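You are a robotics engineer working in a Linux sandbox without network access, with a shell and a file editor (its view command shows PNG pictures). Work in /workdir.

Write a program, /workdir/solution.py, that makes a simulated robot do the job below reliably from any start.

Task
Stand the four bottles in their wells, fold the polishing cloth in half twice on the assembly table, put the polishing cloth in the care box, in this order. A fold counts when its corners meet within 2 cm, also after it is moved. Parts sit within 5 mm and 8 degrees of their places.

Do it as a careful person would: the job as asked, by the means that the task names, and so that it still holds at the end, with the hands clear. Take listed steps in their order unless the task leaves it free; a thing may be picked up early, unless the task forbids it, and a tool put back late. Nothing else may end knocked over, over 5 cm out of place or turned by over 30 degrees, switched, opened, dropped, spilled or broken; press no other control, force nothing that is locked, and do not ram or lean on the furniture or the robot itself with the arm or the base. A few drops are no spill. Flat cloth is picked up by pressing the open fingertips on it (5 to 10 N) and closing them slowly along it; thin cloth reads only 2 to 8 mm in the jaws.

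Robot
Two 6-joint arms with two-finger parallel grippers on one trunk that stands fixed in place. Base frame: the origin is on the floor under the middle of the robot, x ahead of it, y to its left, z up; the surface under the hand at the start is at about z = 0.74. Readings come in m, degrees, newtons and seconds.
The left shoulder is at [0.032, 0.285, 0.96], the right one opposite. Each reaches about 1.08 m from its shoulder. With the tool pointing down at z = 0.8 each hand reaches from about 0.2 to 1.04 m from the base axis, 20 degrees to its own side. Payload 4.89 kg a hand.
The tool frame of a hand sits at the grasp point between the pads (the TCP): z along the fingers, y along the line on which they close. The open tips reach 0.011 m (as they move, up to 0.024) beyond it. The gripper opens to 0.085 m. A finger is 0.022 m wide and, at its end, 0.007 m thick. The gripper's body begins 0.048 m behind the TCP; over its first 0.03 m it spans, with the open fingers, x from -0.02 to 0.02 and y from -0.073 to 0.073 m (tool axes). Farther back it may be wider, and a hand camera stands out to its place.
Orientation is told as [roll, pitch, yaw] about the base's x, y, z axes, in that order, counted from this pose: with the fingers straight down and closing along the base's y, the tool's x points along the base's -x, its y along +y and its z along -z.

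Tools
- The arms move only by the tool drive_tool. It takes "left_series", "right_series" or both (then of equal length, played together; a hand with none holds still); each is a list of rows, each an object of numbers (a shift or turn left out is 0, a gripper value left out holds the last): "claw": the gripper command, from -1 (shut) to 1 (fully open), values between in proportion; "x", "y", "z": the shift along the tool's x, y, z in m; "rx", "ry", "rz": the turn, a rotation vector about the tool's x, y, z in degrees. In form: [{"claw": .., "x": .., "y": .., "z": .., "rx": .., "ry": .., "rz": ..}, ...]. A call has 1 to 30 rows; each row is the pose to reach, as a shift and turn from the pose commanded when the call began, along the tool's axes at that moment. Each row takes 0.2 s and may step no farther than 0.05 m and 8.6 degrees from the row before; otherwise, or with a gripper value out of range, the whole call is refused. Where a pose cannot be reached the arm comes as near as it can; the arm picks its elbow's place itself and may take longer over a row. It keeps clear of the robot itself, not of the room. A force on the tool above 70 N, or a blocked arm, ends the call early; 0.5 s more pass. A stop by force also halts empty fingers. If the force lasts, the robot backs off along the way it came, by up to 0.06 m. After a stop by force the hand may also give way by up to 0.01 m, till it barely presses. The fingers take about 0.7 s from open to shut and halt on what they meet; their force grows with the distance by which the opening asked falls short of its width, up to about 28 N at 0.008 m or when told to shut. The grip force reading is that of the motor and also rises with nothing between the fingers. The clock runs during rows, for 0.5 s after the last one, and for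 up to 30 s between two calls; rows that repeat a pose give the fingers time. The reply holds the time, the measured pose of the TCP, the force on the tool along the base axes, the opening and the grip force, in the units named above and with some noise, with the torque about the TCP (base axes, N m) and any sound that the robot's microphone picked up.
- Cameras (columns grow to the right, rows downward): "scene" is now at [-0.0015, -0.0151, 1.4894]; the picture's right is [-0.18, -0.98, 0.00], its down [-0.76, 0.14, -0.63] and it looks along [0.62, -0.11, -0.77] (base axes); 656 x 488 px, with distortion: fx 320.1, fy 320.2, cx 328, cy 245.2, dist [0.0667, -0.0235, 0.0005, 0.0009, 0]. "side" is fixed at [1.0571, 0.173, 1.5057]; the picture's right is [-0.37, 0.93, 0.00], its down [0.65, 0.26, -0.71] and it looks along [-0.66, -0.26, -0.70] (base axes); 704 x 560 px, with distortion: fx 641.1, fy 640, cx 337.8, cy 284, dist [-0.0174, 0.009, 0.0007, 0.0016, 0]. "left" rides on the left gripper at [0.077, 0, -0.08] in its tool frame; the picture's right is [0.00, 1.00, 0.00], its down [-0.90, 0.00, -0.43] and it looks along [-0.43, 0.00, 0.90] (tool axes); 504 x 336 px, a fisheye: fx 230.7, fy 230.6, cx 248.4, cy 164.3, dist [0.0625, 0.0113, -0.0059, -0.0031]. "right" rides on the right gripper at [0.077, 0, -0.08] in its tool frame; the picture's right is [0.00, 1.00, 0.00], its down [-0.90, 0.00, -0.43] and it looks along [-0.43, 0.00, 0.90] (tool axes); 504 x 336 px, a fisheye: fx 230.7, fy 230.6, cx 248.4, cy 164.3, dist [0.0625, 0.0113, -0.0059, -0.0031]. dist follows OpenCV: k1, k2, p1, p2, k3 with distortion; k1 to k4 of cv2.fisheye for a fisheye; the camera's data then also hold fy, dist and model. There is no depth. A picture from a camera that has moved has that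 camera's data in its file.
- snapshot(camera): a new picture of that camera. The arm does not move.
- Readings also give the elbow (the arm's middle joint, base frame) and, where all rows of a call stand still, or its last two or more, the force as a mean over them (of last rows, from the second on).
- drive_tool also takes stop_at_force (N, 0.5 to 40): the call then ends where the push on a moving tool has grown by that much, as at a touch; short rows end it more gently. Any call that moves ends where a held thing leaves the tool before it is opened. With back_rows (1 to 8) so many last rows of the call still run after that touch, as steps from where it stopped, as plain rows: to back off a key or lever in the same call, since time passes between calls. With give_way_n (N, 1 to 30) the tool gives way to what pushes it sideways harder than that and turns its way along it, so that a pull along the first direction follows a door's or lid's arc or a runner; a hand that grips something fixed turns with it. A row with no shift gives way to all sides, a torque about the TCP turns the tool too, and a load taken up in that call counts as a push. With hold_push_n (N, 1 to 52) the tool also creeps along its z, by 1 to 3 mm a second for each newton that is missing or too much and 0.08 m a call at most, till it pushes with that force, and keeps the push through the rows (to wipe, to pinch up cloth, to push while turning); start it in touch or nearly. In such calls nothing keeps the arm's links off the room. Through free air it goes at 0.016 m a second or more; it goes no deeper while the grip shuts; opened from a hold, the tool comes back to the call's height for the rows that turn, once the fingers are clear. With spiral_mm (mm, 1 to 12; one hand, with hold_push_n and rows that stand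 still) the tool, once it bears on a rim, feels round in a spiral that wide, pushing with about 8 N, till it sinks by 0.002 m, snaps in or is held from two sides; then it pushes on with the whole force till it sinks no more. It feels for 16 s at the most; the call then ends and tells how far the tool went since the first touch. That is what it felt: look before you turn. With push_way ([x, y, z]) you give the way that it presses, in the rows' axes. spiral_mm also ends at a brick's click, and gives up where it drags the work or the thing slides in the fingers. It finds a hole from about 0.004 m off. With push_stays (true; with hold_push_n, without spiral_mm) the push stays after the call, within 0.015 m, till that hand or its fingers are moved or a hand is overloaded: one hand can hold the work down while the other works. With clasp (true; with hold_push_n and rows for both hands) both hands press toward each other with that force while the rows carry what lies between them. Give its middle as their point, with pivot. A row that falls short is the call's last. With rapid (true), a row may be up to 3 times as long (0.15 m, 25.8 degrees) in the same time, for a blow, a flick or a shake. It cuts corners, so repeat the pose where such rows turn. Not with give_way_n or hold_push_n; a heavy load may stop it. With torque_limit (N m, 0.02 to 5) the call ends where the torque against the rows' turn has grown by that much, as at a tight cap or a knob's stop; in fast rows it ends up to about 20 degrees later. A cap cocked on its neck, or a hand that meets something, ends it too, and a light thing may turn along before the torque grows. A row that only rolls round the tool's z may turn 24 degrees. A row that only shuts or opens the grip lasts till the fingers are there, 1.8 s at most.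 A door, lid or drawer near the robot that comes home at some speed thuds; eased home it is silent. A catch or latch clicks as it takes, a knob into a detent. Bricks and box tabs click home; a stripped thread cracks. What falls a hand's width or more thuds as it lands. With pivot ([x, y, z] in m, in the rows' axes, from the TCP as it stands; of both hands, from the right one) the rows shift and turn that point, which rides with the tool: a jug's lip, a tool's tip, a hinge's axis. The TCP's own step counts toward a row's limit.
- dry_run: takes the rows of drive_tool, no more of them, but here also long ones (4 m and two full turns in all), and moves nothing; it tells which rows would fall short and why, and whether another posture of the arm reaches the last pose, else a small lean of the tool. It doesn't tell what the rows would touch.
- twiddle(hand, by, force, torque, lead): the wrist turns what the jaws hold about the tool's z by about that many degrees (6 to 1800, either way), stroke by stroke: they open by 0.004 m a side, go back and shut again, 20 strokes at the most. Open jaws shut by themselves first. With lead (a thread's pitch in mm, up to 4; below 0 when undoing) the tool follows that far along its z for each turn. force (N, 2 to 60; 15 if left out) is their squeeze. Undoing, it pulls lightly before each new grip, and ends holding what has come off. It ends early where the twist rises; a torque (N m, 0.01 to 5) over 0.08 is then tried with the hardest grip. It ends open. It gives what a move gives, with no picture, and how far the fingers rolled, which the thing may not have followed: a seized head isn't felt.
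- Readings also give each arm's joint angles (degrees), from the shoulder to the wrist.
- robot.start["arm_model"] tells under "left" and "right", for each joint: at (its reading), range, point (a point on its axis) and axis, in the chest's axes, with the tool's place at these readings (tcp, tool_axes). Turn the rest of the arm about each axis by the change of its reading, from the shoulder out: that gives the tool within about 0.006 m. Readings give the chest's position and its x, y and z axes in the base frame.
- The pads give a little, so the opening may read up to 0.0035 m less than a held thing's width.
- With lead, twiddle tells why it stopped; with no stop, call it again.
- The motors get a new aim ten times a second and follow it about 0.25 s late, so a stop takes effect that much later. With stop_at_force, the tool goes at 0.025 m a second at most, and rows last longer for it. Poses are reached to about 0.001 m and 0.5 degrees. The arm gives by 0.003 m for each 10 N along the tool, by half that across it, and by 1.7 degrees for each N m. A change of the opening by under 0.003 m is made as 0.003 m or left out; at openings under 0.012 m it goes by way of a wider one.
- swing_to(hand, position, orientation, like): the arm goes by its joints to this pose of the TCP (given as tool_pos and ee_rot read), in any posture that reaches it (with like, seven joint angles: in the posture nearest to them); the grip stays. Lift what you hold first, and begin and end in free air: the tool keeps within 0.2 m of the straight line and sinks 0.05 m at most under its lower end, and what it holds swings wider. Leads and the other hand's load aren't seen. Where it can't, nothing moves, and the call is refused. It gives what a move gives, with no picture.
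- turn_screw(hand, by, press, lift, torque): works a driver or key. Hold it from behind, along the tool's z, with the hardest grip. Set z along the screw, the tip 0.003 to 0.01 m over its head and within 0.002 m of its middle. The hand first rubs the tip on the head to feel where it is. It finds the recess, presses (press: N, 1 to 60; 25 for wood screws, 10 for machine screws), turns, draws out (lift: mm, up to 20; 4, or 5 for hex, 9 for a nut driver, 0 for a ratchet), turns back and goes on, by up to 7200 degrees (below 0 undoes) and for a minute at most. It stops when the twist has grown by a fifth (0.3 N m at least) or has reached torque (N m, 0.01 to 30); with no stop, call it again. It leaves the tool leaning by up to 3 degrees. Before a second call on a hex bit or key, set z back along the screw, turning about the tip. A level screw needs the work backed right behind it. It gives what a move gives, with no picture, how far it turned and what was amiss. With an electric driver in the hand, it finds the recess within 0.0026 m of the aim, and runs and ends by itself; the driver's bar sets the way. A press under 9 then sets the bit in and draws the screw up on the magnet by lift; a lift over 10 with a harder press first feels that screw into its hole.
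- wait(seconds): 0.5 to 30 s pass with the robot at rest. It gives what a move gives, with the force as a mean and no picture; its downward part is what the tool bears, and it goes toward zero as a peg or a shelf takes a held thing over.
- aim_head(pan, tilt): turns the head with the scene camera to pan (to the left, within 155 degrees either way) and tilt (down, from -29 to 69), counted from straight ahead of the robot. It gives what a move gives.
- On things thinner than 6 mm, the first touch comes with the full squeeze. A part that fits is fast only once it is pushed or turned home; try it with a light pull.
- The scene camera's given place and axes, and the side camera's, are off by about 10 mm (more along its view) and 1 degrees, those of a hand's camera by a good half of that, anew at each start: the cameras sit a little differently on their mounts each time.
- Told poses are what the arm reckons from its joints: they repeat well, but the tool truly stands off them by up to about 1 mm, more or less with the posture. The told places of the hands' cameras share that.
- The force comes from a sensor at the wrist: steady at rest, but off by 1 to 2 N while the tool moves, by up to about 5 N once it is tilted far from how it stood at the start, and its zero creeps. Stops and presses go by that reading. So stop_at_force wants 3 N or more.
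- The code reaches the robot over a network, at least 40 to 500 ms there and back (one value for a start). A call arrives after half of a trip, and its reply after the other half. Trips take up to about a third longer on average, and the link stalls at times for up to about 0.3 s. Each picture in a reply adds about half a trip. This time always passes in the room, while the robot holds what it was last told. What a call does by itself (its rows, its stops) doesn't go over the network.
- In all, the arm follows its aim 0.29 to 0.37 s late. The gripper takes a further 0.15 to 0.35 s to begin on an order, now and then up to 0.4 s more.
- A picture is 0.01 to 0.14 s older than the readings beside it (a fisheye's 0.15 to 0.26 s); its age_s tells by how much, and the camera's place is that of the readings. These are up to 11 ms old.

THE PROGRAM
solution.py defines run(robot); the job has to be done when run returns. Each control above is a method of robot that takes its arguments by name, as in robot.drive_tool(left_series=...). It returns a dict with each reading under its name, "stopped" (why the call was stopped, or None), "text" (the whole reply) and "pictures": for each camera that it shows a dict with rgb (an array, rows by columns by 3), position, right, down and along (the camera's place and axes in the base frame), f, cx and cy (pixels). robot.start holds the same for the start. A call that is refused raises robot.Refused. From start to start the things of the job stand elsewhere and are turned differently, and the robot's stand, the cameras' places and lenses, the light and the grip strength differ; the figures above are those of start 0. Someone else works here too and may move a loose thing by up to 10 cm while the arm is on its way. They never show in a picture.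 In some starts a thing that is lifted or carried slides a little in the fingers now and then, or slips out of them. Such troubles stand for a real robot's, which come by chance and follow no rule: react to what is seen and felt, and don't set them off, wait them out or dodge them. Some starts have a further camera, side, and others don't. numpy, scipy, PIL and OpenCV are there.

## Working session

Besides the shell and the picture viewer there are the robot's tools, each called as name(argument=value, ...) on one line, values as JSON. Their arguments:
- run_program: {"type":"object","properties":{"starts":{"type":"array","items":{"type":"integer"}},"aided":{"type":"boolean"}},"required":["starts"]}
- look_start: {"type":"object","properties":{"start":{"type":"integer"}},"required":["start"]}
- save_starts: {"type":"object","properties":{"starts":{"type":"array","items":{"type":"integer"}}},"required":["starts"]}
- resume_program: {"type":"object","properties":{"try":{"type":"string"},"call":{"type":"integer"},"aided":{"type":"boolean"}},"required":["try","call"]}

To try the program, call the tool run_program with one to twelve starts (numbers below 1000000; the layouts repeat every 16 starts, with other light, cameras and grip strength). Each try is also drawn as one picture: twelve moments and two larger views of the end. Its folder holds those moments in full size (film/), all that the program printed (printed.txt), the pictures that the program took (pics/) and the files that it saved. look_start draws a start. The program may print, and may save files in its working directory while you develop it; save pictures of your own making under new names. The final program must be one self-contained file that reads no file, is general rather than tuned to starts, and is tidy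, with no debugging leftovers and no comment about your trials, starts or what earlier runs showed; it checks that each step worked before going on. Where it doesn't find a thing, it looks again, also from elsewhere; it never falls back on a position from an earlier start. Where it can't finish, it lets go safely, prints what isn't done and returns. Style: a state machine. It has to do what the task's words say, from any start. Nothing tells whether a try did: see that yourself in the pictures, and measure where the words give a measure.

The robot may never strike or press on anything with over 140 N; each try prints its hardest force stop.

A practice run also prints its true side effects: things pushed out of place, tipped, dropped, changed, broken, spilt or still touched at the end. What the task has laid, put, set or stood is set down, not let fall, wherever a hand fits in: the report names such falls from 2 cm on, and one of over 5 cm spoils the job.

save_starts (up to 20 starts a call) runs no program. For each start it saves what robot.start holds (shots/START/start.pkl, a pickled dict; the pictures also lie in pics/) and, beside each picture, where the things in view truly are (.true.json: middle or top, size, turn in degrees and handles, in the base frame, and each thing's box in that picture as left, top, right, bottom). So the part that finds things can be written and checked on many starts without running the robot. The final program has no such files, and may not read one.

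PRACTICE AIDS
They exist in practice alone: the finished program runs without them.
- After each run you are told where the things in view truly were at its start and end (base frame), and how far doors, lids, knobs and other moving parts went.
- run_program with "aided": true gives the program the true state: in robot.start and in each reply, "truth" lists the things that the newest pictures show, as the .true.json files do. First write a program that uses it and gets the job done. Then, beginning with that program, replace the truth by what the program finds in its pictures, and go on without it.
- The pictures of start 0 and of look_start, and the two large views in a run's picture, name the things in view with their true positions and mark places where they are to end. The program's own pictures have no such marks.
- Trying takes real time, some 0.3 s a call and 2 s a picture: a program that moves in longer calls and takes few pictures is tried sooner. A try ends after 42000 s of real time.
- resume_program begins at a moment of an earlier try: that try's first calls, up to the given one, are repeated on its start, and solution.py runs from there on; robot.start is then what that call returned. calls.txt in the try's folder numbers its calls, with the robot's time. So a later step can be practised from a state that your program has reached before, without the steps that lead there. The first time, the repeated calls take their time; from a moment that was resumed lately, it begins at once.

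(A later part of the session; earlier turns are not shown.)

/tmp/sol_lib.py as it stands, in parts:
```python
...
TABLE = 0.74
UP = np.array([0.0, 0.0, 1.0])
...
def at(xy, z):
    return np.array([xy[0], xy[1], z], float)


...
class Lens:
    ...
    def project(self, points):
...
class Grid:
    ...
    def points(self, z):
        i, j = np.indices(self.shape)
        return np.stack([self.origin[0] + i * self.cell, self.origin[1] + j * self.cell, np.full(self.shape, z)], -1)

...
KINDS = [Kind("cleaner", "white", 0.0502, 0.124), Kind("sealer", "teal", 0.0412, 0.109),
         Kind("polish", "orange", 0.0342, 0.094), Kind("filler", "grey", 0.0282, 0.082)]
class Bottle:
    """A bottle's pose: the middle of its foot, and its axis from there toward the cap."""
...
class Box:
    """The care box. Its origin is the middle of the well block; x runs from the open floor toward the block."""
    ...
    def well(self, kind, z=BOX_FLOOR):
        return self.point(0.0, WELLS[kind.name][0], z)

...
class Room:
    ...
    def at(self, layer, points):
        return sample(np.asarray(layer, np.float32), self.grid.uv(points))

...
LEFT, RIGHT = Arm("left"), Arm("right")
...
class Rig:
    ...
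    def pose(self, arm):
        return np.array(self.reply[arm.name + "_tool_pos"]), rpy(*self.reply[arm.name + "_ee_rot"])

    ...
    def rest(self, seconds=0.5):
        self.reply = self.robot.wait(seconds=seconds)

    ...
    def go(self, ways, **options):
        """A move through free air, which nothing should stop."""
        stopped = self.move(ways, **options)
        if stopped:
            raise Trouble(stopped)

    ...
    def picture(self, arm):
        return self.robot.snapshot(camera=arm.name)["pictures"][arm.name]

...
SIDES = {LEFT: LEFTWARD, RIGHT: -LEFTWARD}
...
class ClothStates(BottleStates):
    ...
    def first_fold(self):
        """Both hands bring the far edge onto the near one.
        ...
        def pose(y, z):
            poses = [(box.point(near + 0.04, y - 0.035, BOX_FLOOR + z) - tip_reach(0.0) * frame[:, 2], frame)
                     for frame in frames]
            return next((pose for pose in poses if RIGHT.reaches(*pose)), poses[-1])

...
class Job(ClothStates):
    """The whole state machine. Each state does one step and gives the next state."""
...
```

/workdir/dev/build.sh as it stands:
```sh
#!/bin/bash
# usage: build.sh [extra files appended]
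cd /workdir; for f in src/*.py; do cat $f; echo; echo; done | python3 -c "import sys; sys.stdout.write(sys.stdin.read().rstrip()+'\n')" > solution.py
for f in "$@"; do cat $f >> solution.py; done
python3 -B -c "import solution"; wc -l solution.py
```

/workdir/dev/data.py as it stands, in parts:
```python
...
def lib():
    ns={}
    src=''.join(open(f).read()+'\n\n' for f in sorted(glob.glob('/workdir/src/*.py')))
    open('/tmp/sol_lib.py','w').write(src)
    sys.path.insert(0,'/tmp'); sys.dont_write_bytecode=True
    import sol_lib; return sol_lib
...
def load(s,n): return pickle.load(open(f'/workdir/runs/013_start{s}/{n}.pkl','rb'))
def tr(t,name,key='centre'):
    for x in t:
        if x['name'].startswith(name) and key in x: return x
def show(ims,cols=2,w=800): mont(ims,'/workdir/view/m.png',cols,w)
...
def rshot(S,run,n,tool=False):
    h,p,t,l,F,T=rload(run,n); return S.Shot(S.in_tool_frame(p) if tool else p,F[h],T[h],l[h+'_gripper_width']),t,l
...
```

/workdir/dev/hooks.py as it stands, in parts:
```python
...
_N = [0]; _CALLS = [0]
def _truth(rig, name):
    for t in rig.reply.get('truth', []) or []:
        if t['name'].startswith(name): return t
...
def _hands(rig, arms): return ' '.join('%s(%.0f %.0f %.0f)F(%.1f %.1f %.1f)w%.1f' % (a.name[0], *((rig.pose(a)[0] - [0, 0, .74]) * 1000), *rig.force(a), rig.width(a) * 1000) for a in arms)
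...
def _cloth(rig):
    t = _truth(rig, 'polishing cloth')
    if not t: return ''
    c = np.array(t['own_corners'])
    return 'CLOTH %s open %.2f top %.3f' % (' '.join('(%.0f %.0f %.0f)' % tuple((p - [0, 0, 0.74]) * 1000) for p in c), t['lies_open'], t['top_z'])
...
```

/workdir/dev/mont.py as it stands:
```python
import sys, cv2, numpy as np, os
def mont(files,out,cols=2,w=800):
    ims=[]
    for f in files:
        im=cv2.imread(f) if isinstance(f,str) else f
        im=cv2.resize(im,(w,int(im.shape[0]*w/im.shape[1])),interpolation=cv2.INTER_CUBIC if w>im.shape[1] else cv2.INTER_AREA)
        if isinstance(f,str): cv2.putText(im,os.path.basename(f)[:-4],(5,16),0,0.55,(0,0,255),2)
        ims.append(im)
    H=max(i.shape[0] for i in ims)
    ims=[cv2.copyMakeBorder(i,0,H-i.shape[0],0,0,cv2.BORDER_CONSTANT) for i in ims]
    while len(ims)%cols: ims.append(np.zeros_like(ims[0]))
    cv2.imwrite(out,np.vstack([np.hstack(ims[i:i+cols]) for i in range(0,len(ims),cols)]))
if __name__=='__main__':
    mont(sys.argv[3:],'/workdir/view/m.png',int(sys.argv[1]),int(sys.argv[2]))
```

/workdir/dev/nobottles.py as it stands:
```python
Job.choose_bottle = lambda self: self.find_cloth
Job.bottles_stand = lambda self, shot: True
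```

View /workdir/view/m.png

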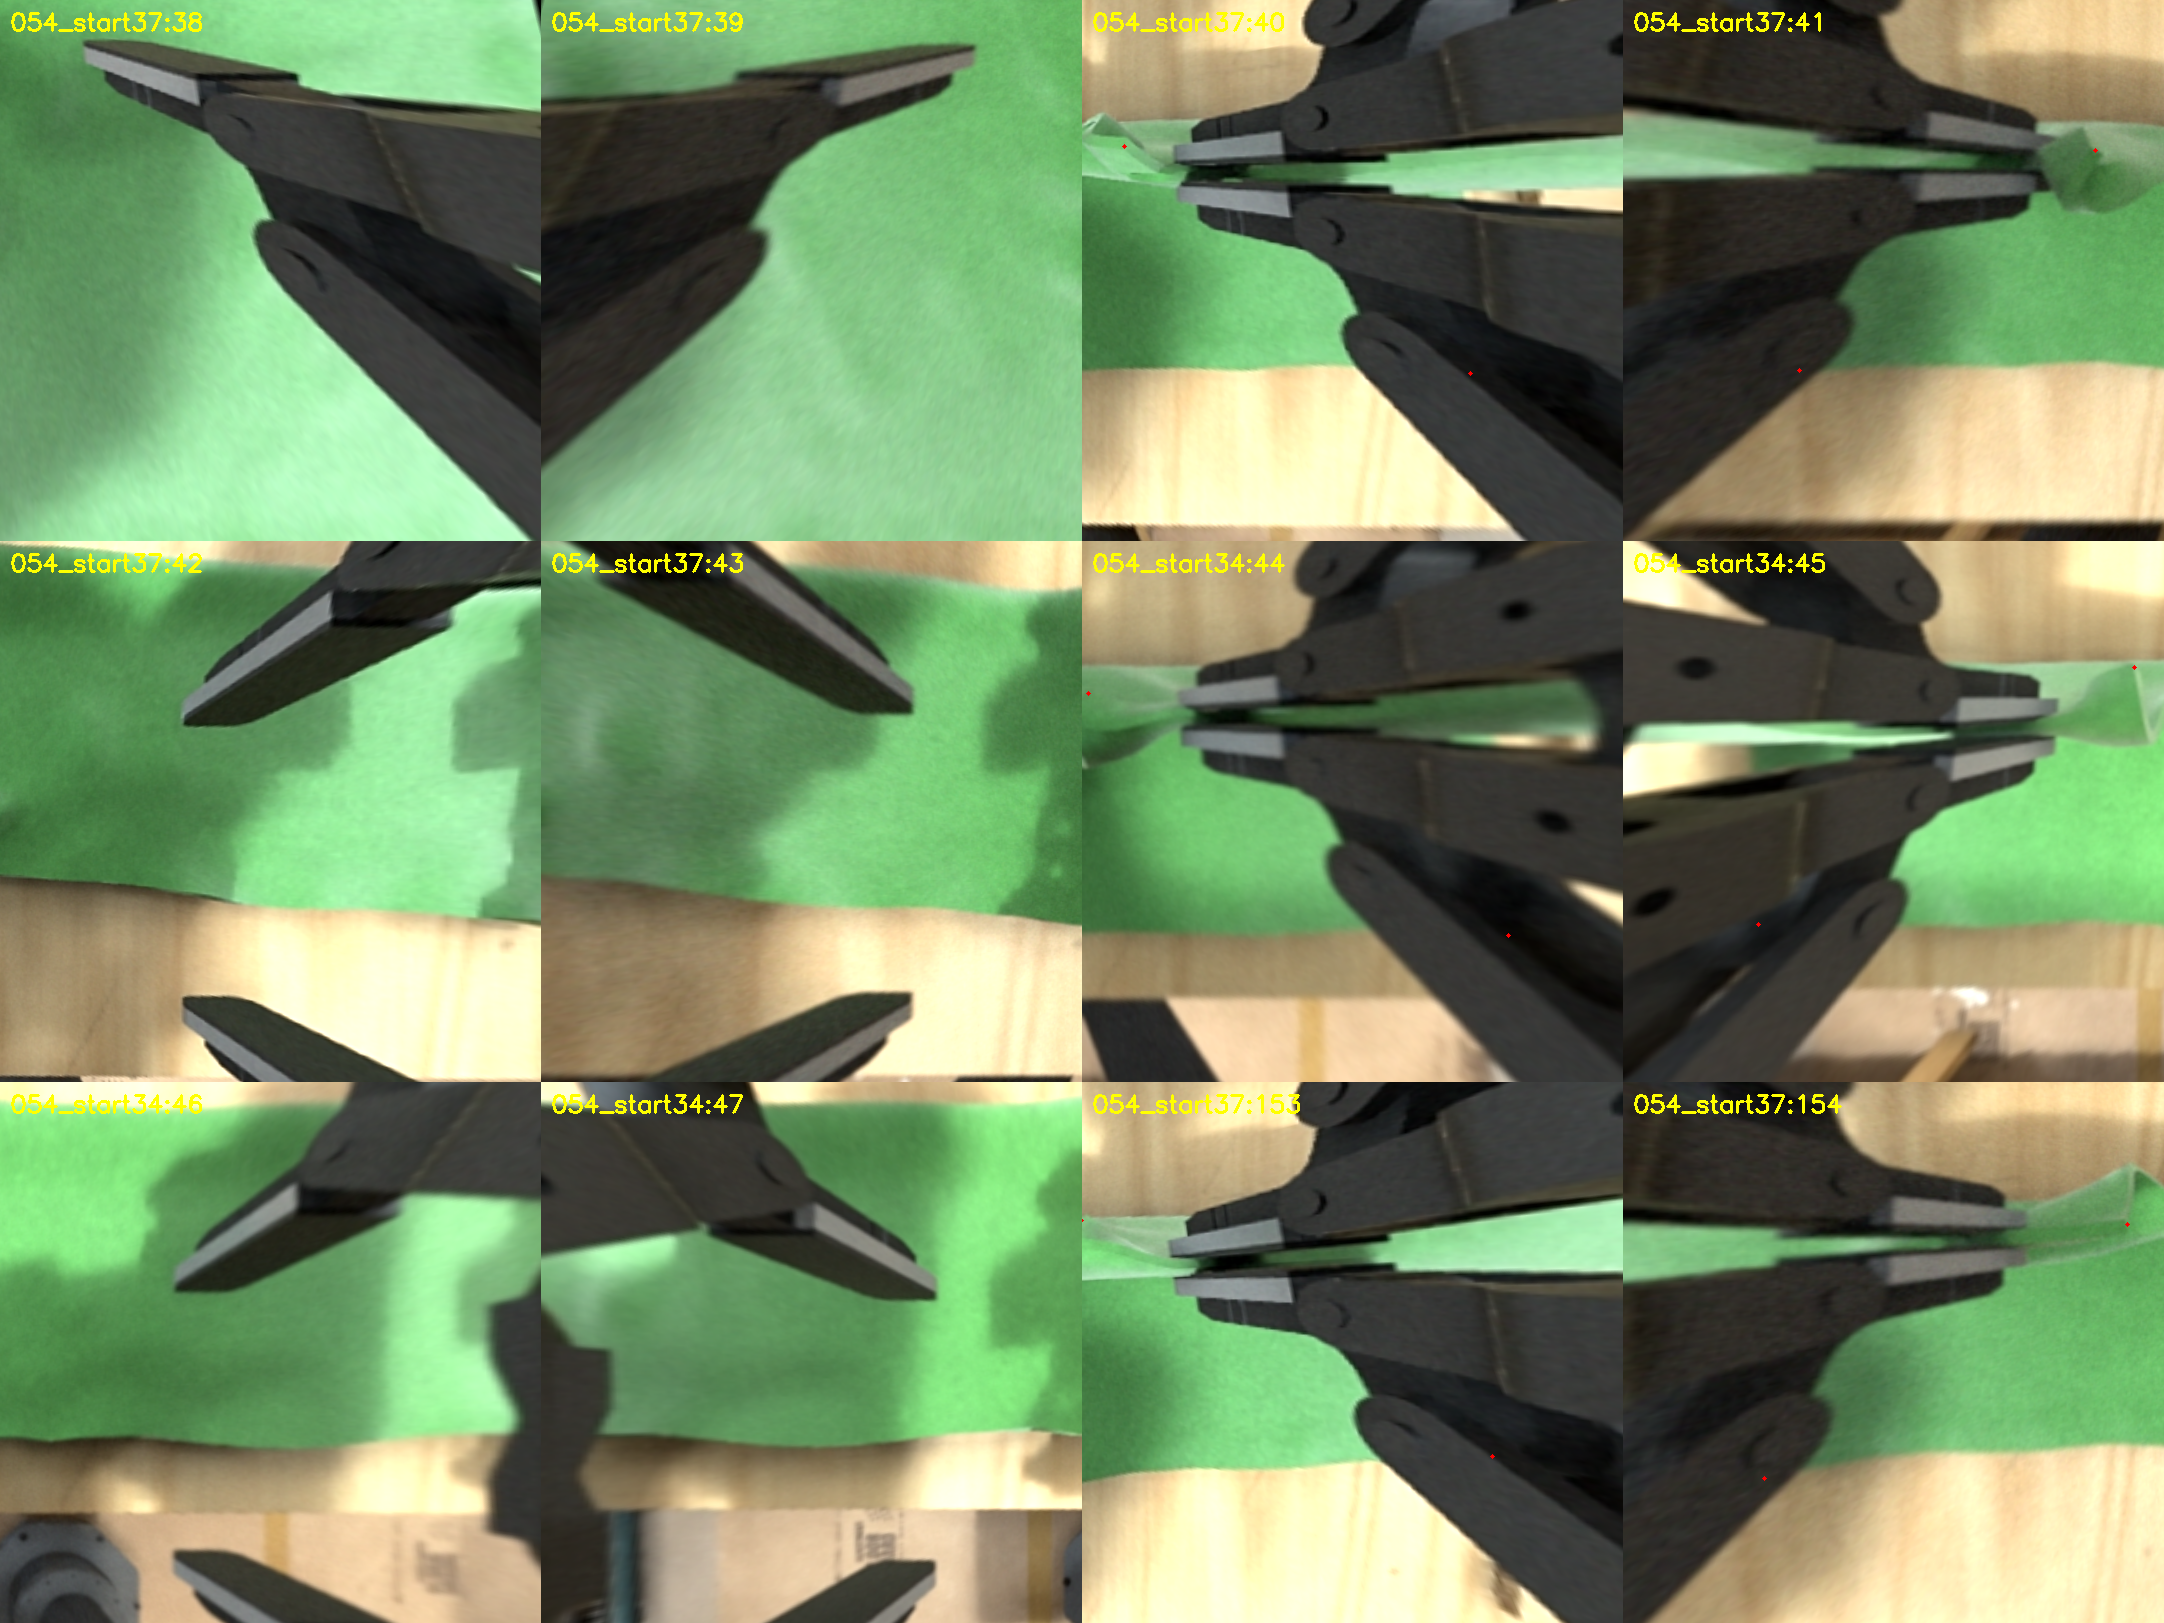

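```bash
cd /workdir && cat dev/data.py dev/vw.py dev/vz.py; sed -n 64,78p runs/054_start37/printed.txt | cut -c1-200; ls runs/054_start37/film runs/054_start37/pics | head -30; head -5 runs/054_start37/calls.txt | cut -c1-200
```

```text
import pickle,glob,sys,os,numpy as np,cv2
sys.path.insert(0,'/workdir/dev')
from mont import mont
np.set_printoptions(precision=4,suppress=True,linewidth=220)
def lib():
    ns={}
    src=''.join(open(f).read()+'\n\n' for f in sorted(glob.glob('/workdir/src/*.py')))
    open('/tmp/sol_lib.py','w').write(src)
    sys.path.insert(0,'/tmp'); sys.dont_write_bytecode=True
    import sol_lib; return sol_lib
STARTS=[17,20,21,22,23,26,27,28,29,30,31]
def load(s,n): return pickle.load(open(f'/workdir/runs/013_start{s}/{n}.pkl','rb'))
def tr(t,name,key='centre'):
    for x in t:
        if x['name'].startswith(name) and key in x: return x
def show(ims,cols=2,w=800): mont(ims,'/workdir/view/m.png',cols,w)
def fixes(S):
    f='/tmp/fixes.pkl'
    if not os.path.exists(f): pickle.dump({(s,h):S.calibrate_mount(load(s,'a_'+h)[0]) for s in STARTS+[19] for h in('left','right')},open(f,'wb'))
    return pickle.load(open(f,'rb'))
def shot(S,F,s,n,cache={}):
    h=n.split('_')[1]; p,t,l=load(s,n)
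    if (s,h) not in cache: cache[s,h]=S.wood_tint(load(s,'a_'+h)[0])
    return S.Shot(p,F[s,h],cache[s,h],l[h+'_gripper_width'])
def alltruth(s):
    T={}
    for n in('a_scene','a_left','a_right'):
        for x in load(s,n)[1]: T[x['name']+('_top' if 'top' in x else '')]=x
    return T
def rload(run,n):
    f=glob.glob(f'/workdir/runs/{run}/p{n:03d}_*.pkl')[0]; return (f.split('_')[-1][:-4],)+pickle.load(open(f,'rb'))
def rshot(S,run,n,tool=False):
    h,p,t,l,F,T=rload(run,n); return S.Shot(S.in_tool_frame(p) if tool else p,F[h],T[h],l[h+'_gripper_width']),t,l
def overlay(S,sh,bottles=(),k=3,mask=True):
    im=sh.rgb.astype(np.uint8)[...,::-1].copy()
    if mask: im[sh.known<0.5,0]=np.minimum(im[sh.known<0.5,0].astype(int)+50,255)
    im=cv2.resize(im,None,fx=k,fy=k,interpolation=cv2.INTER_CUBIC)
    for b in bottles:
        P,N=S.contour(b,sh.lens.place)
        for u in (sh.lens.project(b.foot+P)+0.5)*k-0.5: cv2.circle(im,tuple(int(round(v)) for v in u),2,(0,0,255),-1)
    return im
import sys; sys.path.insert(0,'/workdir/dev')
from data import *
S=lib()
run=sys.argv[1]; ims=[]
for n in map(int,sys.argv[3:]):
    sh,t,l=rshot(S,run,n); k=2
    im=cv2.resize((np.clip(sh.rgb*1.15,0,255)).astype(np.uint8)[...,::-1],None,fx=k,fy=k,interpolation=cv2.INTER_CUBIC)
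    c=tr(t or [],'polishing cloth')
    if c:
        for i,p in enumerate(c['own_corners']):
            u=tuple(int(round(v)) for v in (sh.lens.project(np.array(p))+0.5)*k-0.5); cv2.circle(im,u,2,(0,0,255),-1); cv2.putText(im,str(i),(u[0]+4,u[1]-4),0,0.5,(0,0,255))
    cv2.putText(im,str(n),(10,30),0,1,(0,255,255),2)
    ims.append(im[:560,100:-100])
show(ims,int(sys.argv[2]),1860//int(sys.argv[2]) if int(sys.argv[2])>2 else 808)
# zoom on true corners: vz.py COLS run:pic:corner[:halfpx] ...
import sys; sys.path.insert(0,'/workdir/dev')
from data import *
S=lib(); ims=[]
for a in sys.argv[2:]:
    run,n,k,*h=a.split(':'); h=int(h[0]) if h else 45; run=glob.glob(f'/workdir/runs/{run}*')[0].split('/')[-1]
    sh,t,l=rshot(S,run,int(n)); c=tr(t,'polishing cloth'); C=np.array(c['own_corners'])
    u0=np.round(sh.lens.project(C[int(k)])); K=440/(2*h)
    M=np.array([[K,0,220-K*u0[0]],[0,K,220-K*u0[1]]])
    im=cv2.warpAffine(sh.rgb,M,(440,440),flags=cv2.INTER_CUBIC); g=np.percentile(im[...,1],97)
    im=np.clip(im*250/g,0,255).astype(np.uint8)[...,::-1].copy()
    for i,p in enumerate(C):
        u=tuple(int(round(v)) for v in M@np.r_[sh.lens.project(p),1]); cv2.circle(im,u,1,(0,0,255),-1); cv2.putText(im,str(i),(u[0]+3,u[1]-3),0,0.4,(0,0,255))
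    cv2.putText(im,a+' d%.0f'%(1000*np.linalg.norm(C[int(k)]-sh.lens.place)),(5,18),0,0.55,(255,0,0),2); ims.append(im)
mont(ims,'/workdir/view/z.png',int(sys.argv[1]),440)
    seen ('(367 -218) (673 -207) (678 109) (364 99)', array([307., 317., 314., 317.])) area 0.0974 CLOTH (363 -221 3) (361 100 3) (675 108 3) (671 -209 3) open 1.00 top 0.748
[  996 real, t 179.3, call 103, pic 37] first_fold 
      play {} l(668 64 38)F(-0.5 -0.6 0.2)w36.5 r(667 -163 38)F(-0.4 -0.5 -0.1)w36.0 
      play {} l(668 63 25)F(-1.0 0.1 7.2)w36.8 r(668 -163 25)F(-1.1 -0.5 6.8)w36.5 
      play {} l(668 63 27)F(-2.7 -1.2 7.6)w4.8 r(668 -162 27)F(-3.0 0.7 8.7)w4.5 
    pinch call 109 pic 39 l(668 63 27)F(-2.7 -1.2 7.6)w4.8 r(668 -162 27)F(-3.0 0.7 8.7)w4.5 CLOTH (373 -218 3) (375 101 3) (677 93 17) (682 -187 20) open 0.94 top 0.765
    carry call 110 pic 39 l(531 62 141)F(0.3 -1.5 0.0)w4.8 r(533 -162 142)F(-0.1 1.0 -0.5)w4.5 CLOTH (373 -218 3) (375 101 3) (538 94 129) (535 -194 133) open 0.57 top 0.873
    carry call 113 pic 41 l(416 64 58)F(-0.1 -1.1 0.1)w4.8 r(418 -159 58)F(-0.3 0.6 -0.1)w4.5 CLOTH (373 -218 3) (375 101 3) (426 94 45) (428 -188 50) open 0.48 top 0.794
    carry call 114 pic 41 l(408 63 32)F(1.5 -0.9 5.6)w4.8 r(409 -159 32)F(1.3 0.8 6.5)w4.5 CLOTH (362 -215 3) (374 96 3) (405 92 29) (422 -185 25) open 0.47 top 0.771
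  ==  c2-c1 [-3.  9. 13.] c3-c0 [-16.  19.   7.] max 25 CLOTH (359 -216 3) (374 99 3) (371 108 16) (343 -197 10) open 0.54 top 0.762
    lower [array([375., 101.]), array([ 375., -216.])]
    VIEW 1 (0, 0.15, 0) pic 43
  == fold1 c2-c1 [-3.  9. 13.] c3-c0 [-16.  19.   7.] max 25 CLOTH (359 -216 3) (374 99 3) (371 108 16) (343 -197 10) open 0.54 top 0.762
[ 1357 real, t 204.8, call 119, pic 43] inspect_cloth 
    seen None area 0.0514 CLOTH (359 -216 3) (374 99 3) (371 108 16) (343 -197 10) open 0.54 top 0.762
runs/054_start37/film:
00_0s.png
01_44s.png
02_76s.png
03_115s.png
04_164s.png
05_214s.png
06_298s.png
07_374s.png
08_517s.png
09_713s.png
10_792s.png
11_899s.png

runs/054_start37/pics:
000_left.json
000_left.png
000_right.json
000_right.png
000_scene.json
000_scene.png
000_side.json
000_side.png
002_left.json
002_left.png
003_right.json
003_right.png
007_right.json
007_right.png
009_right.json
1 3.0 s drive_tool
2 3.1 s snapshot
3 3.3 s snapshot
4 8.2 s drive_tool
5 10.1 s drive_tool
```

```bash
cd /workdir && python3 dev/vz.py 4 054_start37:40:2:70 054_start37:41:3:70 054_start34:44:2:70 054_start34:45:3:70 054_start37:122:0:70 054_start37:123:1:70 054_start37:153:3:70 054_start37:154:2:70 054_start37:42:2:90 054_start37:43:3:90 054_start37:155:3:90 054_start37:156:2:90 054_start34:46:2:90 054_start34:47:3:90 054_start37:124:0:90 054_start37:125:1:90
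```

```text
(no output)
```

View /workdir/view/z.png

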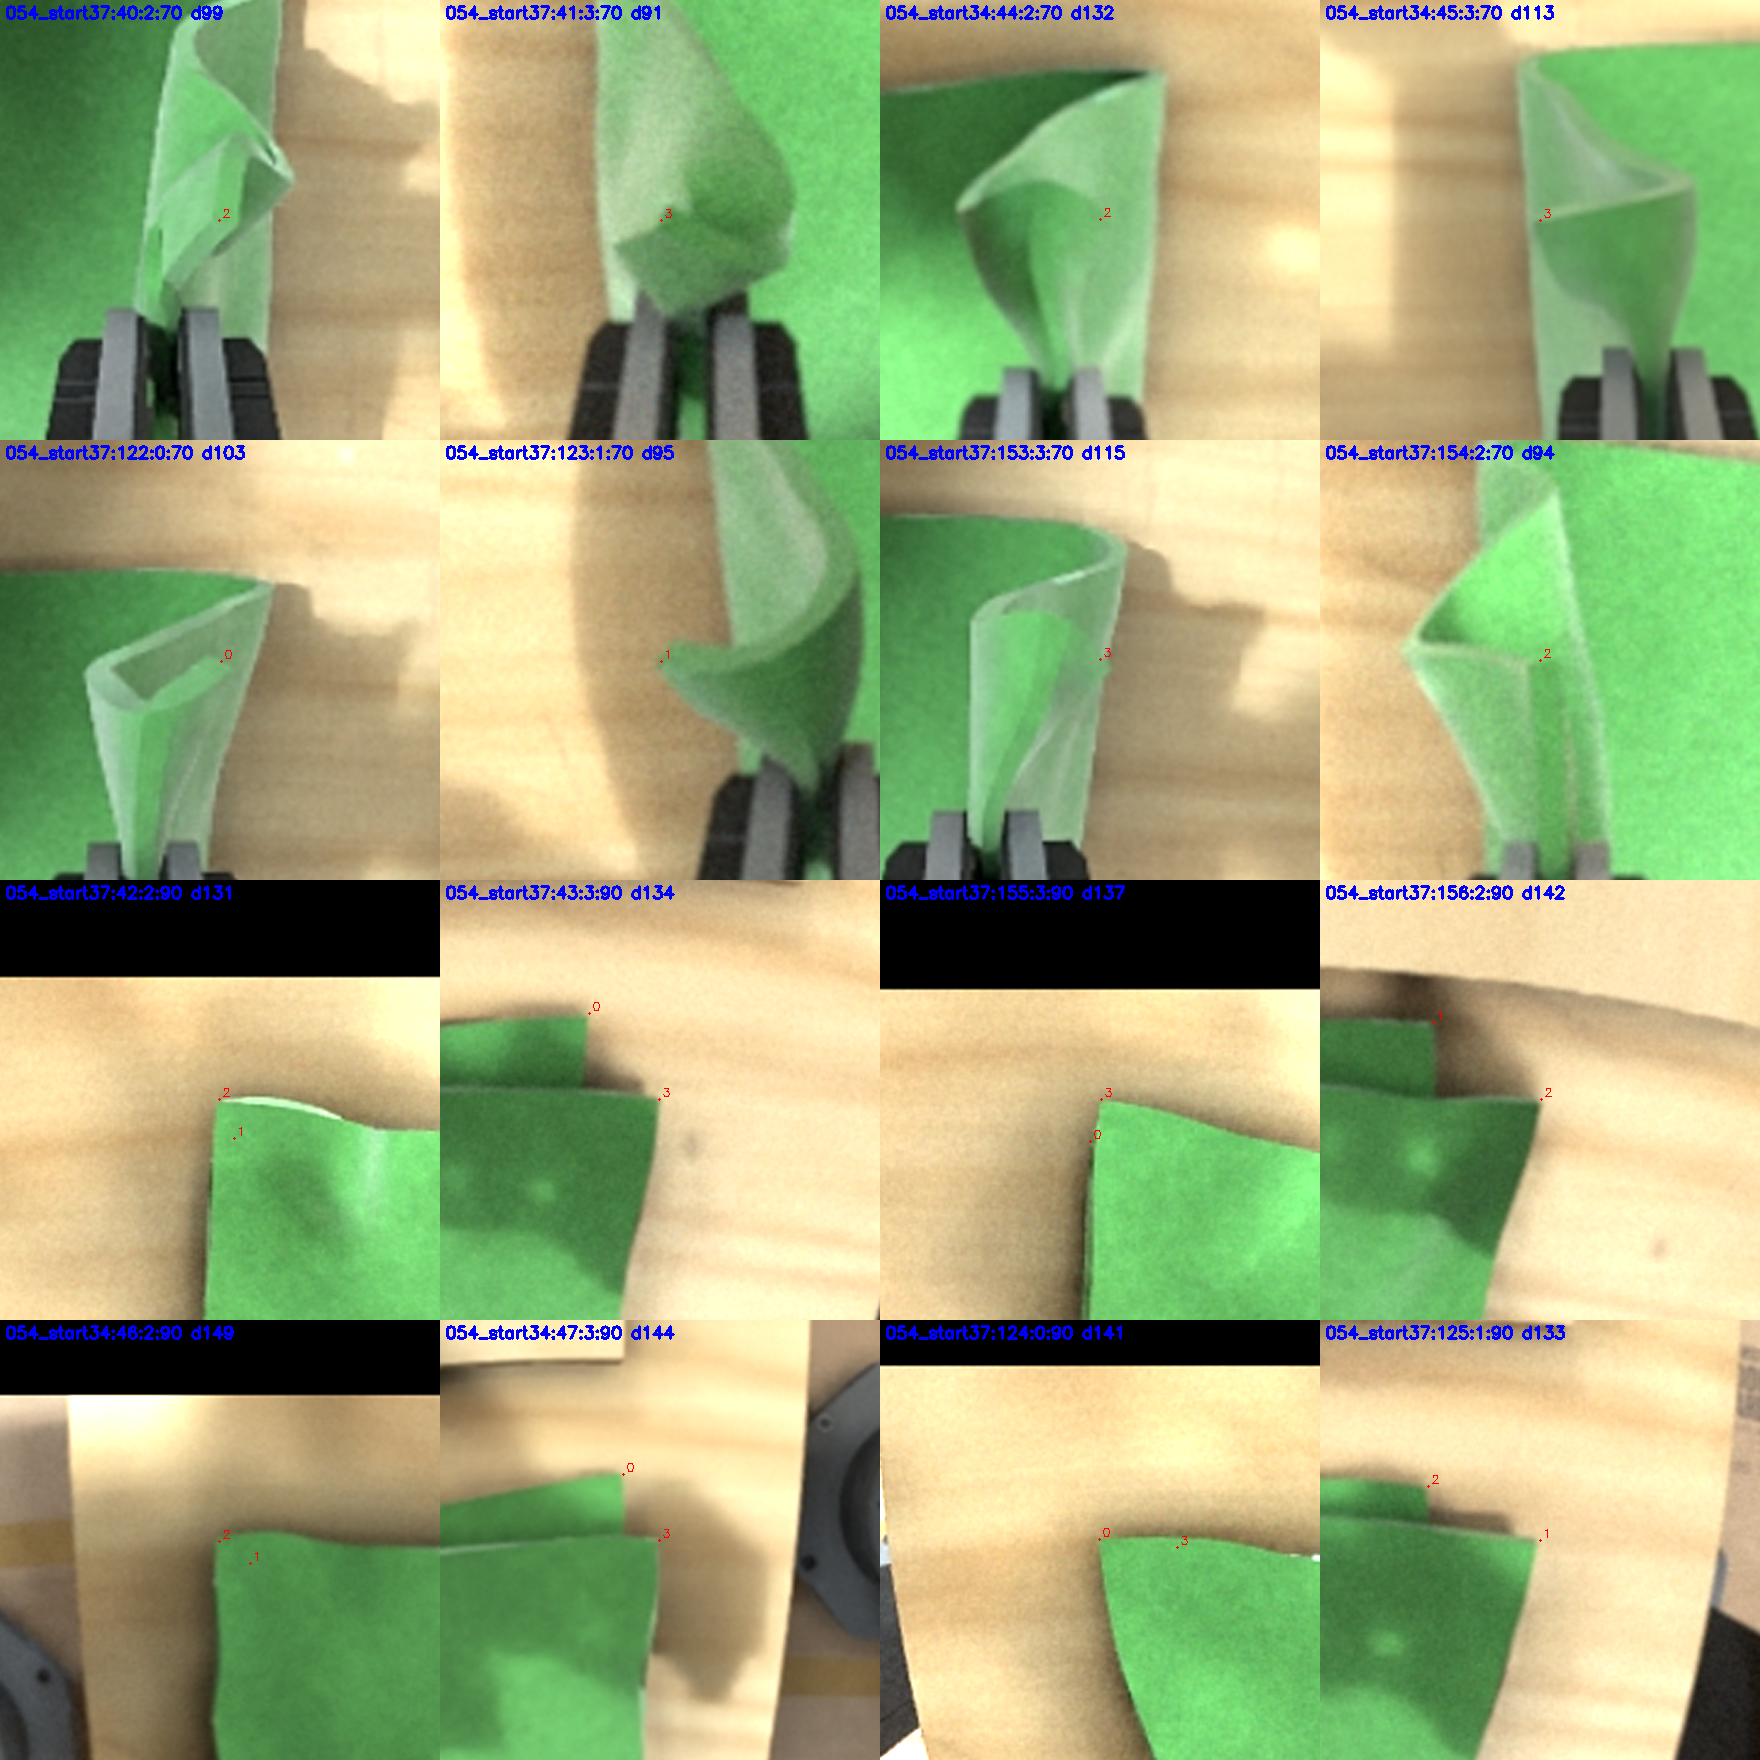

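```bash
cd /workdir && python3 - <<'E'
import pickle
for r,n in (('054_start37',36),('054_start34',40)):
    import glob
    f=glob.glob(f'runs/{r}/p{n:03d}_*.pkl')[0]; p,t,l,F,T=pickle.load(open(f,'rb')); print(r,{k:list(map(float,v)) for k,v in T.items()},{k:[round(float(x),6) for x in v] for k,v in F.items()})
E
cat dev/queue/f1a.q.done dev/queue/f1b.q.done dev/queue/f2a.q.done; ls dev/e*.py; for r in runs/0[12][0-9]_start0 runs/03[0-9]_start0; do echo "## $r $(grep -c . $r/printed.txt)"; grep -E "==|rel|REL" $r/printed.txt | cut -c1-110 | head -4; done 2>/dev/null | head -120
```

```text
054_start37 {'left': [0.1128237321972847, -0.2635093629360199], 'right': [0.13044793903827667, -0.2699376046657562]} {'left': [0.000525, -0.00299, 0.003762, 0.002116, 0.005268, 0.009084], 'right': [0.004188, -0.007893, 0.008476, -0.010703, 0.002519, 0.001449]}
054_start34 {'left': [0.11558694392442703, -0.2719612121582031], 'right': [0.12102039158344269, -0.2685009241104126]} {'left': [-0.000752, -0.002101, -0.009981, -0.01229, 0.010886, -0.006634], 'right': [-0.00836, -0.000184, -0.005441, 0.012533, 0.002591, -0.009996]}
pass
pass
STOP=['finish']
dev/e1.py
dev/e10.py
dev/e11.py
dev/e12.py
dev/e13.py
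dev/e14.py
dev/e15.py
dev/e3.py
dev/exp1.py
dev/exp10.py
dev/exp11.py
dev/exp12.py
dev/exp2.py
dev/exp3.py
dev/exp4.py
dev/exp5.py
dev/exp6.py
dev/exp7.py
dev/exp8.py
dev/exp9.py
## runs/010_start0 17
## runs/011_start0 15
## runs/012_start0 20
## runs/014_start0 135
## runs/015_start0 95
    release call 92 pic 31  CLOTH (448 -60 3) (443 263 3) (756 272 3) (756 -44 3) open 0.99 top 0.748
    release call 107 pic 37  CLOTH (440 -55 3) (455 265 3) (471 262 10) (456 -51 15) open 0.51 top 0.762
    release call 121 pic 41  CLOTH (439 -39 3) (439 -23 25) (457 -39 14) (453 -37 9) open 0.27 top 0.782
    release call 137 pic 45  CLOTH (467 -423 19) (463 -407 40) (474 -420 30) (469 -419 25) open 0.26 top 0.796
## runs/016_start0 10
  rel    l(502 213 41)w17.7 r(500 -16 41)w18.4 (453 -56 3) (454 265 3) (481 258 41) (498 -52 29) open 0.48 top
  rel    l(466 213 66)w17.7 r(464 -16 66)w18.4 (451 -56 3) (454 265 3) (442 258 7) (431 -51 11) open 0.53 top 
  rel    l(467 212 146)w17.7 r(465 -16 147)w18.4 (451 -56 3) (454 265 3) (442 258 7) (431 -51 11) open 0.53 to
## runs/017_start0 12
  rel    l(470 213 39)w15.6 r(469 -16 40)w16.3 (453 -55 3) (455 265 3) (454 248 23) (482 -50 34) open 0.48 top
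  rel    l(435 213 64)w15.6 r(434 -16 64)w16.3 (445 -56 3) (456 266 3) (445 255 14) (449 -51 56) open 0.50 top
  rel    l(435 213 143)w15.6 r(434 -16 144)w16.3 (435 -61 3) (455 260 3) (423 230 3) (448 -48 139) open 0.46 t
## runs/018_start0 12
  rel    l(460 212 36)w19.6 r(459 -17 37)w20.3 (454 -56 3) (456 265 3) (447 251 22) (489 -49 31) open 0.49 top
  rel    l(430 213 48)w19.6 r(429 -17 49)w20.3 (454 -56 3) (456 265 3) (438 251 13) (448 -54 15) open 0.52 top
  rel    l(429 212 128)w19.6 r(429 -17 129)w20.3 (454 -56 3) (456 265 3) (438 251 13) (448 -54 15) open 0.52 t
## runs/019_start0 12
  == fold c3-c0 [ 4.  1. 11.] c2-c1 [ 0. -7.  6.] max 7
## runs/020_start0 12
  == fold c3-c0 [12.  6. 12.] c2-c1 [-4. -7.  4.] max 13
## runs/021_start0 12
  == fold c3-c0 [45. -5.  9.] c2-c1 [  4. -14.  37.] max 45
## runs/022_start0 12
  == fold c1-c0 [ 2.  3. 24.] c2-c0 [  7. -10.  10.] c3-c0 [4. 1. 6.] max 14
## runs/023_start0 12
  == fold c1-c0 [-2.  6. 26.] c2-c0 [-1. -7. 11.] c3-c0 [3. 0. 6.] max 13
## runs/024_start0 17
## runs/025_start0 17
## runs/026_start0 12
  == before c1-c0 [-2.  6. 26.] c2-c0 [-1. -7. 11.] c3-c0 [3. 0. 6.] max 13
  == stow c1-c0 [-39.   4.  13.] c2-c0 [-33.  -7.   4.] c3-c0 [-29.   1.   0.] max 39
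## runs/027_start0 12
  == before c1-c0 [-2.  6. 26.] c2-c0 [-1. -7. 11.] c3-c0 [3. 0. 6.] max 13
  == stow c1-c0 [  8. -15.  17.] c2-c0 [ 12. -23.  -3.] c3-c0 [16. -7. -2.] max 26
## runs/028_start0 13
  == before c1-c0 [-2.  6. 26.] c2-c0 [-1. -7. 11.] c3-c0 [3. 0. 6.] max 13
  == stow c1-c0 [-13.  -2.  25.] c2-c0 [ -3. -16.   9.] c3-c0 [ 8. -7.  4.] max 22
## runs/029_start0 13
  == before c1-c0 [-2.  6. 26.] c2-c0 [-1. -7. 11.] c3-c0 [3. 0. 6.] max 13
  == stow c1-c0 [-8.  0. 22.] c2-c0 [  2. -16.   9.] c3-c0 [ 14. -11.   4.] max 25
## runs/030_start0 20
  == before c1-c0 [-2.  6. 26.] c2-c0 [-1. -7. 11.] c3-c0 [3. 0. 6.] max 13
## runs/031_start0 14
  == before c1-c0 [-2.  6. 26.] c2-c0 [-1. -7. 11.] c3-c0 [3. 0. 6.] max 13
  == in old axes c1-c0 [ -3. -24.  24.] c2-c0 [ -0. -35.   0.] c3-c0 [  7. -20.   0.]
  == stow c1-c0 [ -2. -24.  24.] c2-c0 [  2. -35.   0.] c3-c0 [  8. -20.   0.] max 35
## runs/032_start0 15
  == before c1-c0 [-2.  6. 26.] c2-c0 [-1. -7. 11.] c3-c0 [3. 0. 6.] max 13
  == in old axes c1-c0 [10.  0. 23.] c2-c0 [ 20. -25.   6.] c3-c0 [ 13. -17.   3.]
  == stow c1-c0 [-1. 10. 23.] c2-c0 [24. 21.  6.] c3-c0 [16. 14.  3.] max 32
## runs/033_start0 14
  == before c1-c0 [-2.  6. 26.] c2-c0 [-1. -7. 11.] c3-c0 [3. 0. 6.] max 13
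  == in old axes c1-c0 [ -7. -47.  11.] c2-c0 [ -2. -58.   0.] c3-c0 [  4. -20.   0.]
  == stow c1-c0 [ -4. -47.  11.] c2-c0 [  1. -58.   0.] c3-c0 [  5. -20.   0.] max 58
## runs/034_start0 33
  == fold c3-c0 [ 1. 15. 12.] c2-c1 [10. 13.  4.] max 16
  == fold c0-c1 [10. 20. 23.] c3-c1 [12. 25. 10.] c2-c1 [ 9. 13.  5.] max 28
  == before c0-c1 [10. 20. 23.] c3-c1 [12. 25. 10.] c2-c1 [ 9. 13.  5.] max 28
  == stow c0-c1 [ 2.  8. 21.] c3-c1 [11. 19. 12.] c2-c1 [8. 7. 6.] max 22
## runs/035_start0 12
  == before c0-c1 [ 2.  8. 21.] c3-c1 [11. 19. 12.] c2-c1 [8. 7. 6.] max 22
  == pressed c0-c1 [ 5.  8. 24.] c3-c1 [12. 18. 16.] c2-c1 [8. 7. 7.] max 22
  == slid c0-c1 [ 4.  8. 23.] c3-c1 [12. 19. 16.] c2-c1 [8. 7. 7.] max 22
  == slid c0-c1 [ 1. 14. 26.] c3-c1 [10. 18. 18.] c2-c1 [ 1. 14.  7.] max 21
## runs/036_start0 16
  == before c0-c1 [ 2.  8. 21.] c3-c1 [11. 19. 12.] c2-c1 [8. 7. 6.] max 22
  == slid c0-c1 [ 4.  8. 23.] c3-c1 [12. 18. 16.] c2-c1 [8. 7. 7.] max 22
  == slid c0-c1 [ 1.  8. 23.] c3-c1 [ 1. 18. 17.] c2-c1 [1. 7. 7.] max 18
  == slid c0-c1 [-1. 10. 23.] c3-c1 [ 5. 19. 17.] c2-c1 [3. 8. 7.] max 20
## runs/037_start0 16
  ==  c2-c1 [5. 1. 6.] c3-c0 [ 5.  7. 11.] max 9 CLOTH (455 -56 3) (445 259 3) (450 260 9) (460 -49 14) open 0
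## runs/038_start0 16
  ==  c2-c1 [4. 5. 6.] c3-c0 [ 3. 11.  8.] max 11 CLOTH (456 -58 3) (446 259 3) (450 264 9) (459 -47 11) open 
## runs/039_start0 39
  ==  c2-c1 [6. 9. 5.] c3-c0 [ 3. 12. 13.] max 12 CLOTH (453 -55 3) (450 257 3) (456 266 8) (456 -43 16) open 
  ==  c0-c1 [ 9.  8. 19.] c3-c1 [10. 16. 11.] c2-c1 [7. 9. 5.] max 19 CLOTH (458 253 22) (449 245 3) (456 254 
  ==  c0-c1 [ -5. -12.  18.] c3-c1 [ 6.  1. 12.] c2-c1 [5. 0. 6.] max 17 CLOTH (444 -271 37) (449 -259 19) (45
```

```bash
cd /workdir && cat > dev/h2.py <<'E'


# ======== harness: resume from any run
import glob
def setup(robot, run, table, folds=0):
    job = Job(robot); rig, room = job.rig, job.room
    F, T = pickle.load(open(sorted(glob.glob('/workdir/runs/%s/p0*.pkl' % run))[5], 'rb'))[3:]
    for arm in SIDES: rig.fix[arm], rig.tint[arm] = F[arm.name], T[arm.name]
    rig.rest(); rig.told = {arm: rig.pose(arm) for arm in (LEFT, RIGHT)}
    if _truth(rig, 'polishing cloth') is None: rig.picture(LEFT)
    job.cloth_at = at(_truth(rig, 'polishing cloth')['centre'], 0)
    room.box = room.board = Box((table[0] - 0.074, table[1] - 0.195), 0.0); job.folds = folds
    P = room.grid.points(TABLE); room.table = (abs(P[..., 0] - table[0]) < 0.39) & (abs(P[..., 1] - table[1]) < 0.75)
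    room.bottles = {k.name: Bottle(k, room.box.well(k), UP) for k in KINDS}
    return job
def cl(job, tag, arms=None): print('  %-6s' % tag, 'pic %d' % _N[0], _hands(job.rig, arms or job.pinching), _cloth(job.rig)[6:-20])
def pics(job, tag, arms):
    for arm in arms: job.rig.picture(arm)
    cl(job, tag, arms)
def true_corners(job):
    C = np.array(_truth(job.rig, 'polishing cloth')['own_corners']) * [1, 1, 0]; m = C.mean(0)
    return np.array([C[np.argmax((C - m) @ d)] for d in ([-1, -1, 0], [1, -1, 0], [1, 1, 0], [-1, 1, 0])])
def _claim():
    import os
    for f in sorted(glob.glob('/workdir/dev/queue/*.q')):
        try: os.rename(f, f + '.done')
        except OSError: continue
        s = open(f + '.done').read(); print('QUEUE', os.path.basename(f), time.strftime('%H:%M:%S')); exec(s, globals()); return
    raise SystemExit('no queue')
def run(robot):
    _claim(); PROG(robot); print('END', time.strftime('%H:%M:%S'))
E
cat > dev/queue/j1.q <<'E'
def PROG(robot):
    job = setup(robot, '054_start37', (0.66, -0.29)); rig = job.rig
    job.corners = true_corners(job)
    def carry(ways, **o):
        n = len(next(iter(ways.values())))
        if o.get('step') is None: return Job.carry(job, ways, **o)
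        for i in range(n):
            rig.go({a: w[i:i+1] for a, w in ways.items()}, **o); pics(job, 'sink', list(ways))
    job.carry = carry
    play = rig.play
    def p2(steps, **o):
        n = len(next(iter(steps.values())))
        if n != 11: return play(steps, **o)
        for a, b in ((0, 3), (3, 6), (6, 11)):
            s = play({k: v[a:b] for k, v in steps.items()}); pics(job, 'open', list(steps))
    rig.play = p2
    job.first_fold()
E
dev/build.sh dev/hooks.py dev/nobottles.py dev/h2.py
```

```text
2284 solution.py
```

resume_program(try="054_start37", call=103, aided=true)

```text
start 37: the program ran to its end; ended at 211 s after 32 calls; force stops 0; side effects: none; picture: runs/055_start37/film.png
truly, at the start (base frame, m): sealer bottle middle [0.434, -0.258, 0.806], turned 2.0 degrees; cleaner bottle middle [0.578, -0.313, 0.814], turned 144.0 degrees; polish bottle middle [0.372, -0.281, 0.799], turned -151.0 degrees; filler bottle middle [0.444, -0.324, 0.793], turned 63.0 degrees; polishing cloth middle [0.466, -0.031, 0.765], its own corners [[0.543, 0.027, 0.744], [0.476, -0.054, 0.742], [0.394, 0.066, 0.744], [0.55, -0.104, 0.751]], 20% lying open; assembly table top [0.66, -0.29, 0.74], turned -90.0 degrees; care box top [0.434, -0.485, 0.756], turned -90.0 degrees; care box middle [0.47, -0.485, 0.774], turned -90.0 degrees; care kit board middle [0.47, -0.43, 0.746], turned -90.0 degrees
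truly, at the end (base frame, m): sealer bottle middle [0.586, -0.403, 0.81], turned 32.0 degrees; cleaner bottle middle [0.586, -0.462, 0.818], turned 163.0 degrees; polish bottle middle [0.587, -0.521, 0.803], turned -151.0 degrees; filler bottle middle [0.587, -0.571, 0.797], turned 93.0 degrees; polishing cloth middle [0.446, -0.049, 0.747], its own corners [[0.378, -0.219, 0.743], [0.37, 0.103, 0.743], [0.362, 0.106, 0.748], [0.371, -0.205, 0.753]], 53% lying open; assembly table top [0.66, -0.29, 0.74], turned -90.0 degrees; care box top [0.434, -0.485, 0.756], turned -90.0 degrees; care kit board middle [0.47, -0.43, 0.746], turned -90.0 degrees; care box middle [0.47, -0.485, 0.774], turned -90.0 degrees; tile kit board middle [0.48, -0.19, 0.429], turned -90.0 degrees
QUEUE j1.q 20:30:35
[ 1123 real, t 180.9, call 1, pic 0] first_fold 
      play {} l(667 63 36)F(-0.1 -0.1 0.2)w36.5 r(667 -163 37)F(-0.2 -0.5 0.0)w36.0 
      play {} l(667 63 25)F(-0.2 0.8 8.7)w37.1 r(668 -163 25)F(-1.1 1.3 7.3)w36.5 
      play {} l(666 63 26)F(-3.0 0.8 10.1)w4.0 r(668 -162 26)F(-3.3 -0.1 8.3)w4.5 
    pinch call 7 pic 2 l(666 63 26)F(-3.0 0.8 10.1)w4.0 r(668 -162 26)F(-3.3 -0.1 8.3)w4.5 CLOTH (373 -218 3) (374 102 3) (676 101 18) (681 -188 19) open 0.94 top 0.764
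    carry call 8 pic 2 l(529 63 140)F(-0.3 -0.3 0.1)w4.0 r(531 -164 142)F(0.2 0.0 -0.7)w4.5 CLOTH (373 -218 3) (373 102 3) (532 106 126) (534 -198 131) open 0.57 top 0.871
  sink   pic 6 l(461 64 120)F(0.0 -0.4 -0.2)w4.0 r(464 -162 121)F(-0.1 0.0 -0.2)w4.5 (373 -218 3) (373 102 3) (463 108 105) (467 -196 109)
  sink   pic 8 l(434 65 92)F(-0.1 -0.7 0.1)w4.0 r(438 -162 92)F(0.1 0.1 -0.1)w4.5 (373 -218 3) (373 102 3) (437 108 78) (441 -195 81)
  sink   pic 10 l(414 65 57)F(0.2 -0.7 0.0)w4.0 r(418 -162 57)F(-0.1 -0.2 -0.1)w4.5 (373 -218 3) (373 102 3) (415 109 42) (421 -196 46)
      play {} l(405 64 32)F(1.8 -0.4 4.6)w4.0 r(409 -162 31)F(1.1 0.2 3.9)w4.5 
  sink   pic 12 l(405 64 32)F(1.8 -0.4 4.6)w4.0 r(409 -162 31)F(1.1 0.2 3.9)w4.5 (378 -218 3) (372 103 3) (407 107 19) (423 -187 25)
      play {} l(398 65 33)F(1.2 0.1 3.1)w22.1 r(403 -162 32)F(1.1 -0.9 3.1)w22.4 
  open   pic 14 l(398 65 33)F(1.2 0.1 3.1)w22.1 r(403 -162 32)F(1.1 -0.9 3.1)w22.4 (380 -217 3) (373 103 3) (402 103 26) (379 -202 24)
      play {} l(391 65 33)F(1.3 -0.5 3.0)w36.0 r(396 -162 33)F(0.8 -0.8 2.4)w36.8 
  open   pic 16 l(391 65 33)F(1.3 -0.5 3.0)w36.0 r(396 -162 33)F(0.8 -0.8 2.4)w36.8 (380 -217 3) (373 103 3) (366 105 16) (375 -203 17)
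      play {} l(380 65 32)F(1.0 -0.4 2.9)w50.9 r(386 -162 32)F(1.4 -0.4 2.4)w50.4 
  open   pic 18 l(380 65 32)F(1.0 -0.4 2.9)w50.9 r(386 -162 32)F(1.4 -0.4 2.4)w50.4 (378 -218 3) (370 103 3) (362 105 9) (372 -204 16)
      play {} l(380 65 121)F(-0.1 -0.2 -0.7)w50.9 r(385 -161 120)F(-0.8 -0.7 -0.7)w50.4 
  ==  c2-c1 [-8.  3.  5.] c3-c0 [-7. 14. 10.] max 16 CLOTH (378 -219 3) (370 103 3) (362 106 8) (371 -205 13) open 0.53 top 0.763
    lower [array([373., 102.]), array([ 375., -217.])]
END 20:39:37
```

```bash
cd /workdir && cat > dev/vr.py <<'E'
# raw crops: vr.py COLS run:pic ...
import sys; sys.path.insert(0,'/workdir/dev')
from data import *
S=lib(); ims=[]
for a in sys.argv[2:]:
    run,n=a.split(':'); run=glob.glob(f'/workdir/runs/{run}*')[0].split('/')[-1]
    sh,t,l=rshot(S,run,int(n)); k=2
    g=np.percentile(sh.rgb[...,1],97)
    im=cv2.resize(np.clip(sh.rgb*245/g,0,255).astype(np.uint8)[...,::-1],None,fx=k,fy=k,interpolation=cv2.INTER_CUBIC)
    c=tr(t or [],'polishing cloth')
    if c:
        for i,p in enumerate(c['own_corners']):
            u=tuple(int(round(v)) for v in (sh.lens.project(np.array(p))+0.5)*k-0.5); cv2.circle(im,u,2,(0,0,255),-1); cv2.putText(im,str(i),(u[0]+4,u[1]-4),0,0.5,(0,0,255))
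    im=im[:480,180:-180].copy(); cv2.putText(im,a,(10,25),0,0.8,(255,0,0),2); ims.append(im)
show(ims,int(sys.argv[1]),min(648,1950//int(sys.argv[1])))
E
python3 dev/vr.py 4 055:6 055:8 055:10 055:12 055:14 055:16 055:18 055:4 055:5 055:7 055:9 055:11 055:13 055:15 055:17 055:3
```

```text
(no output)
```

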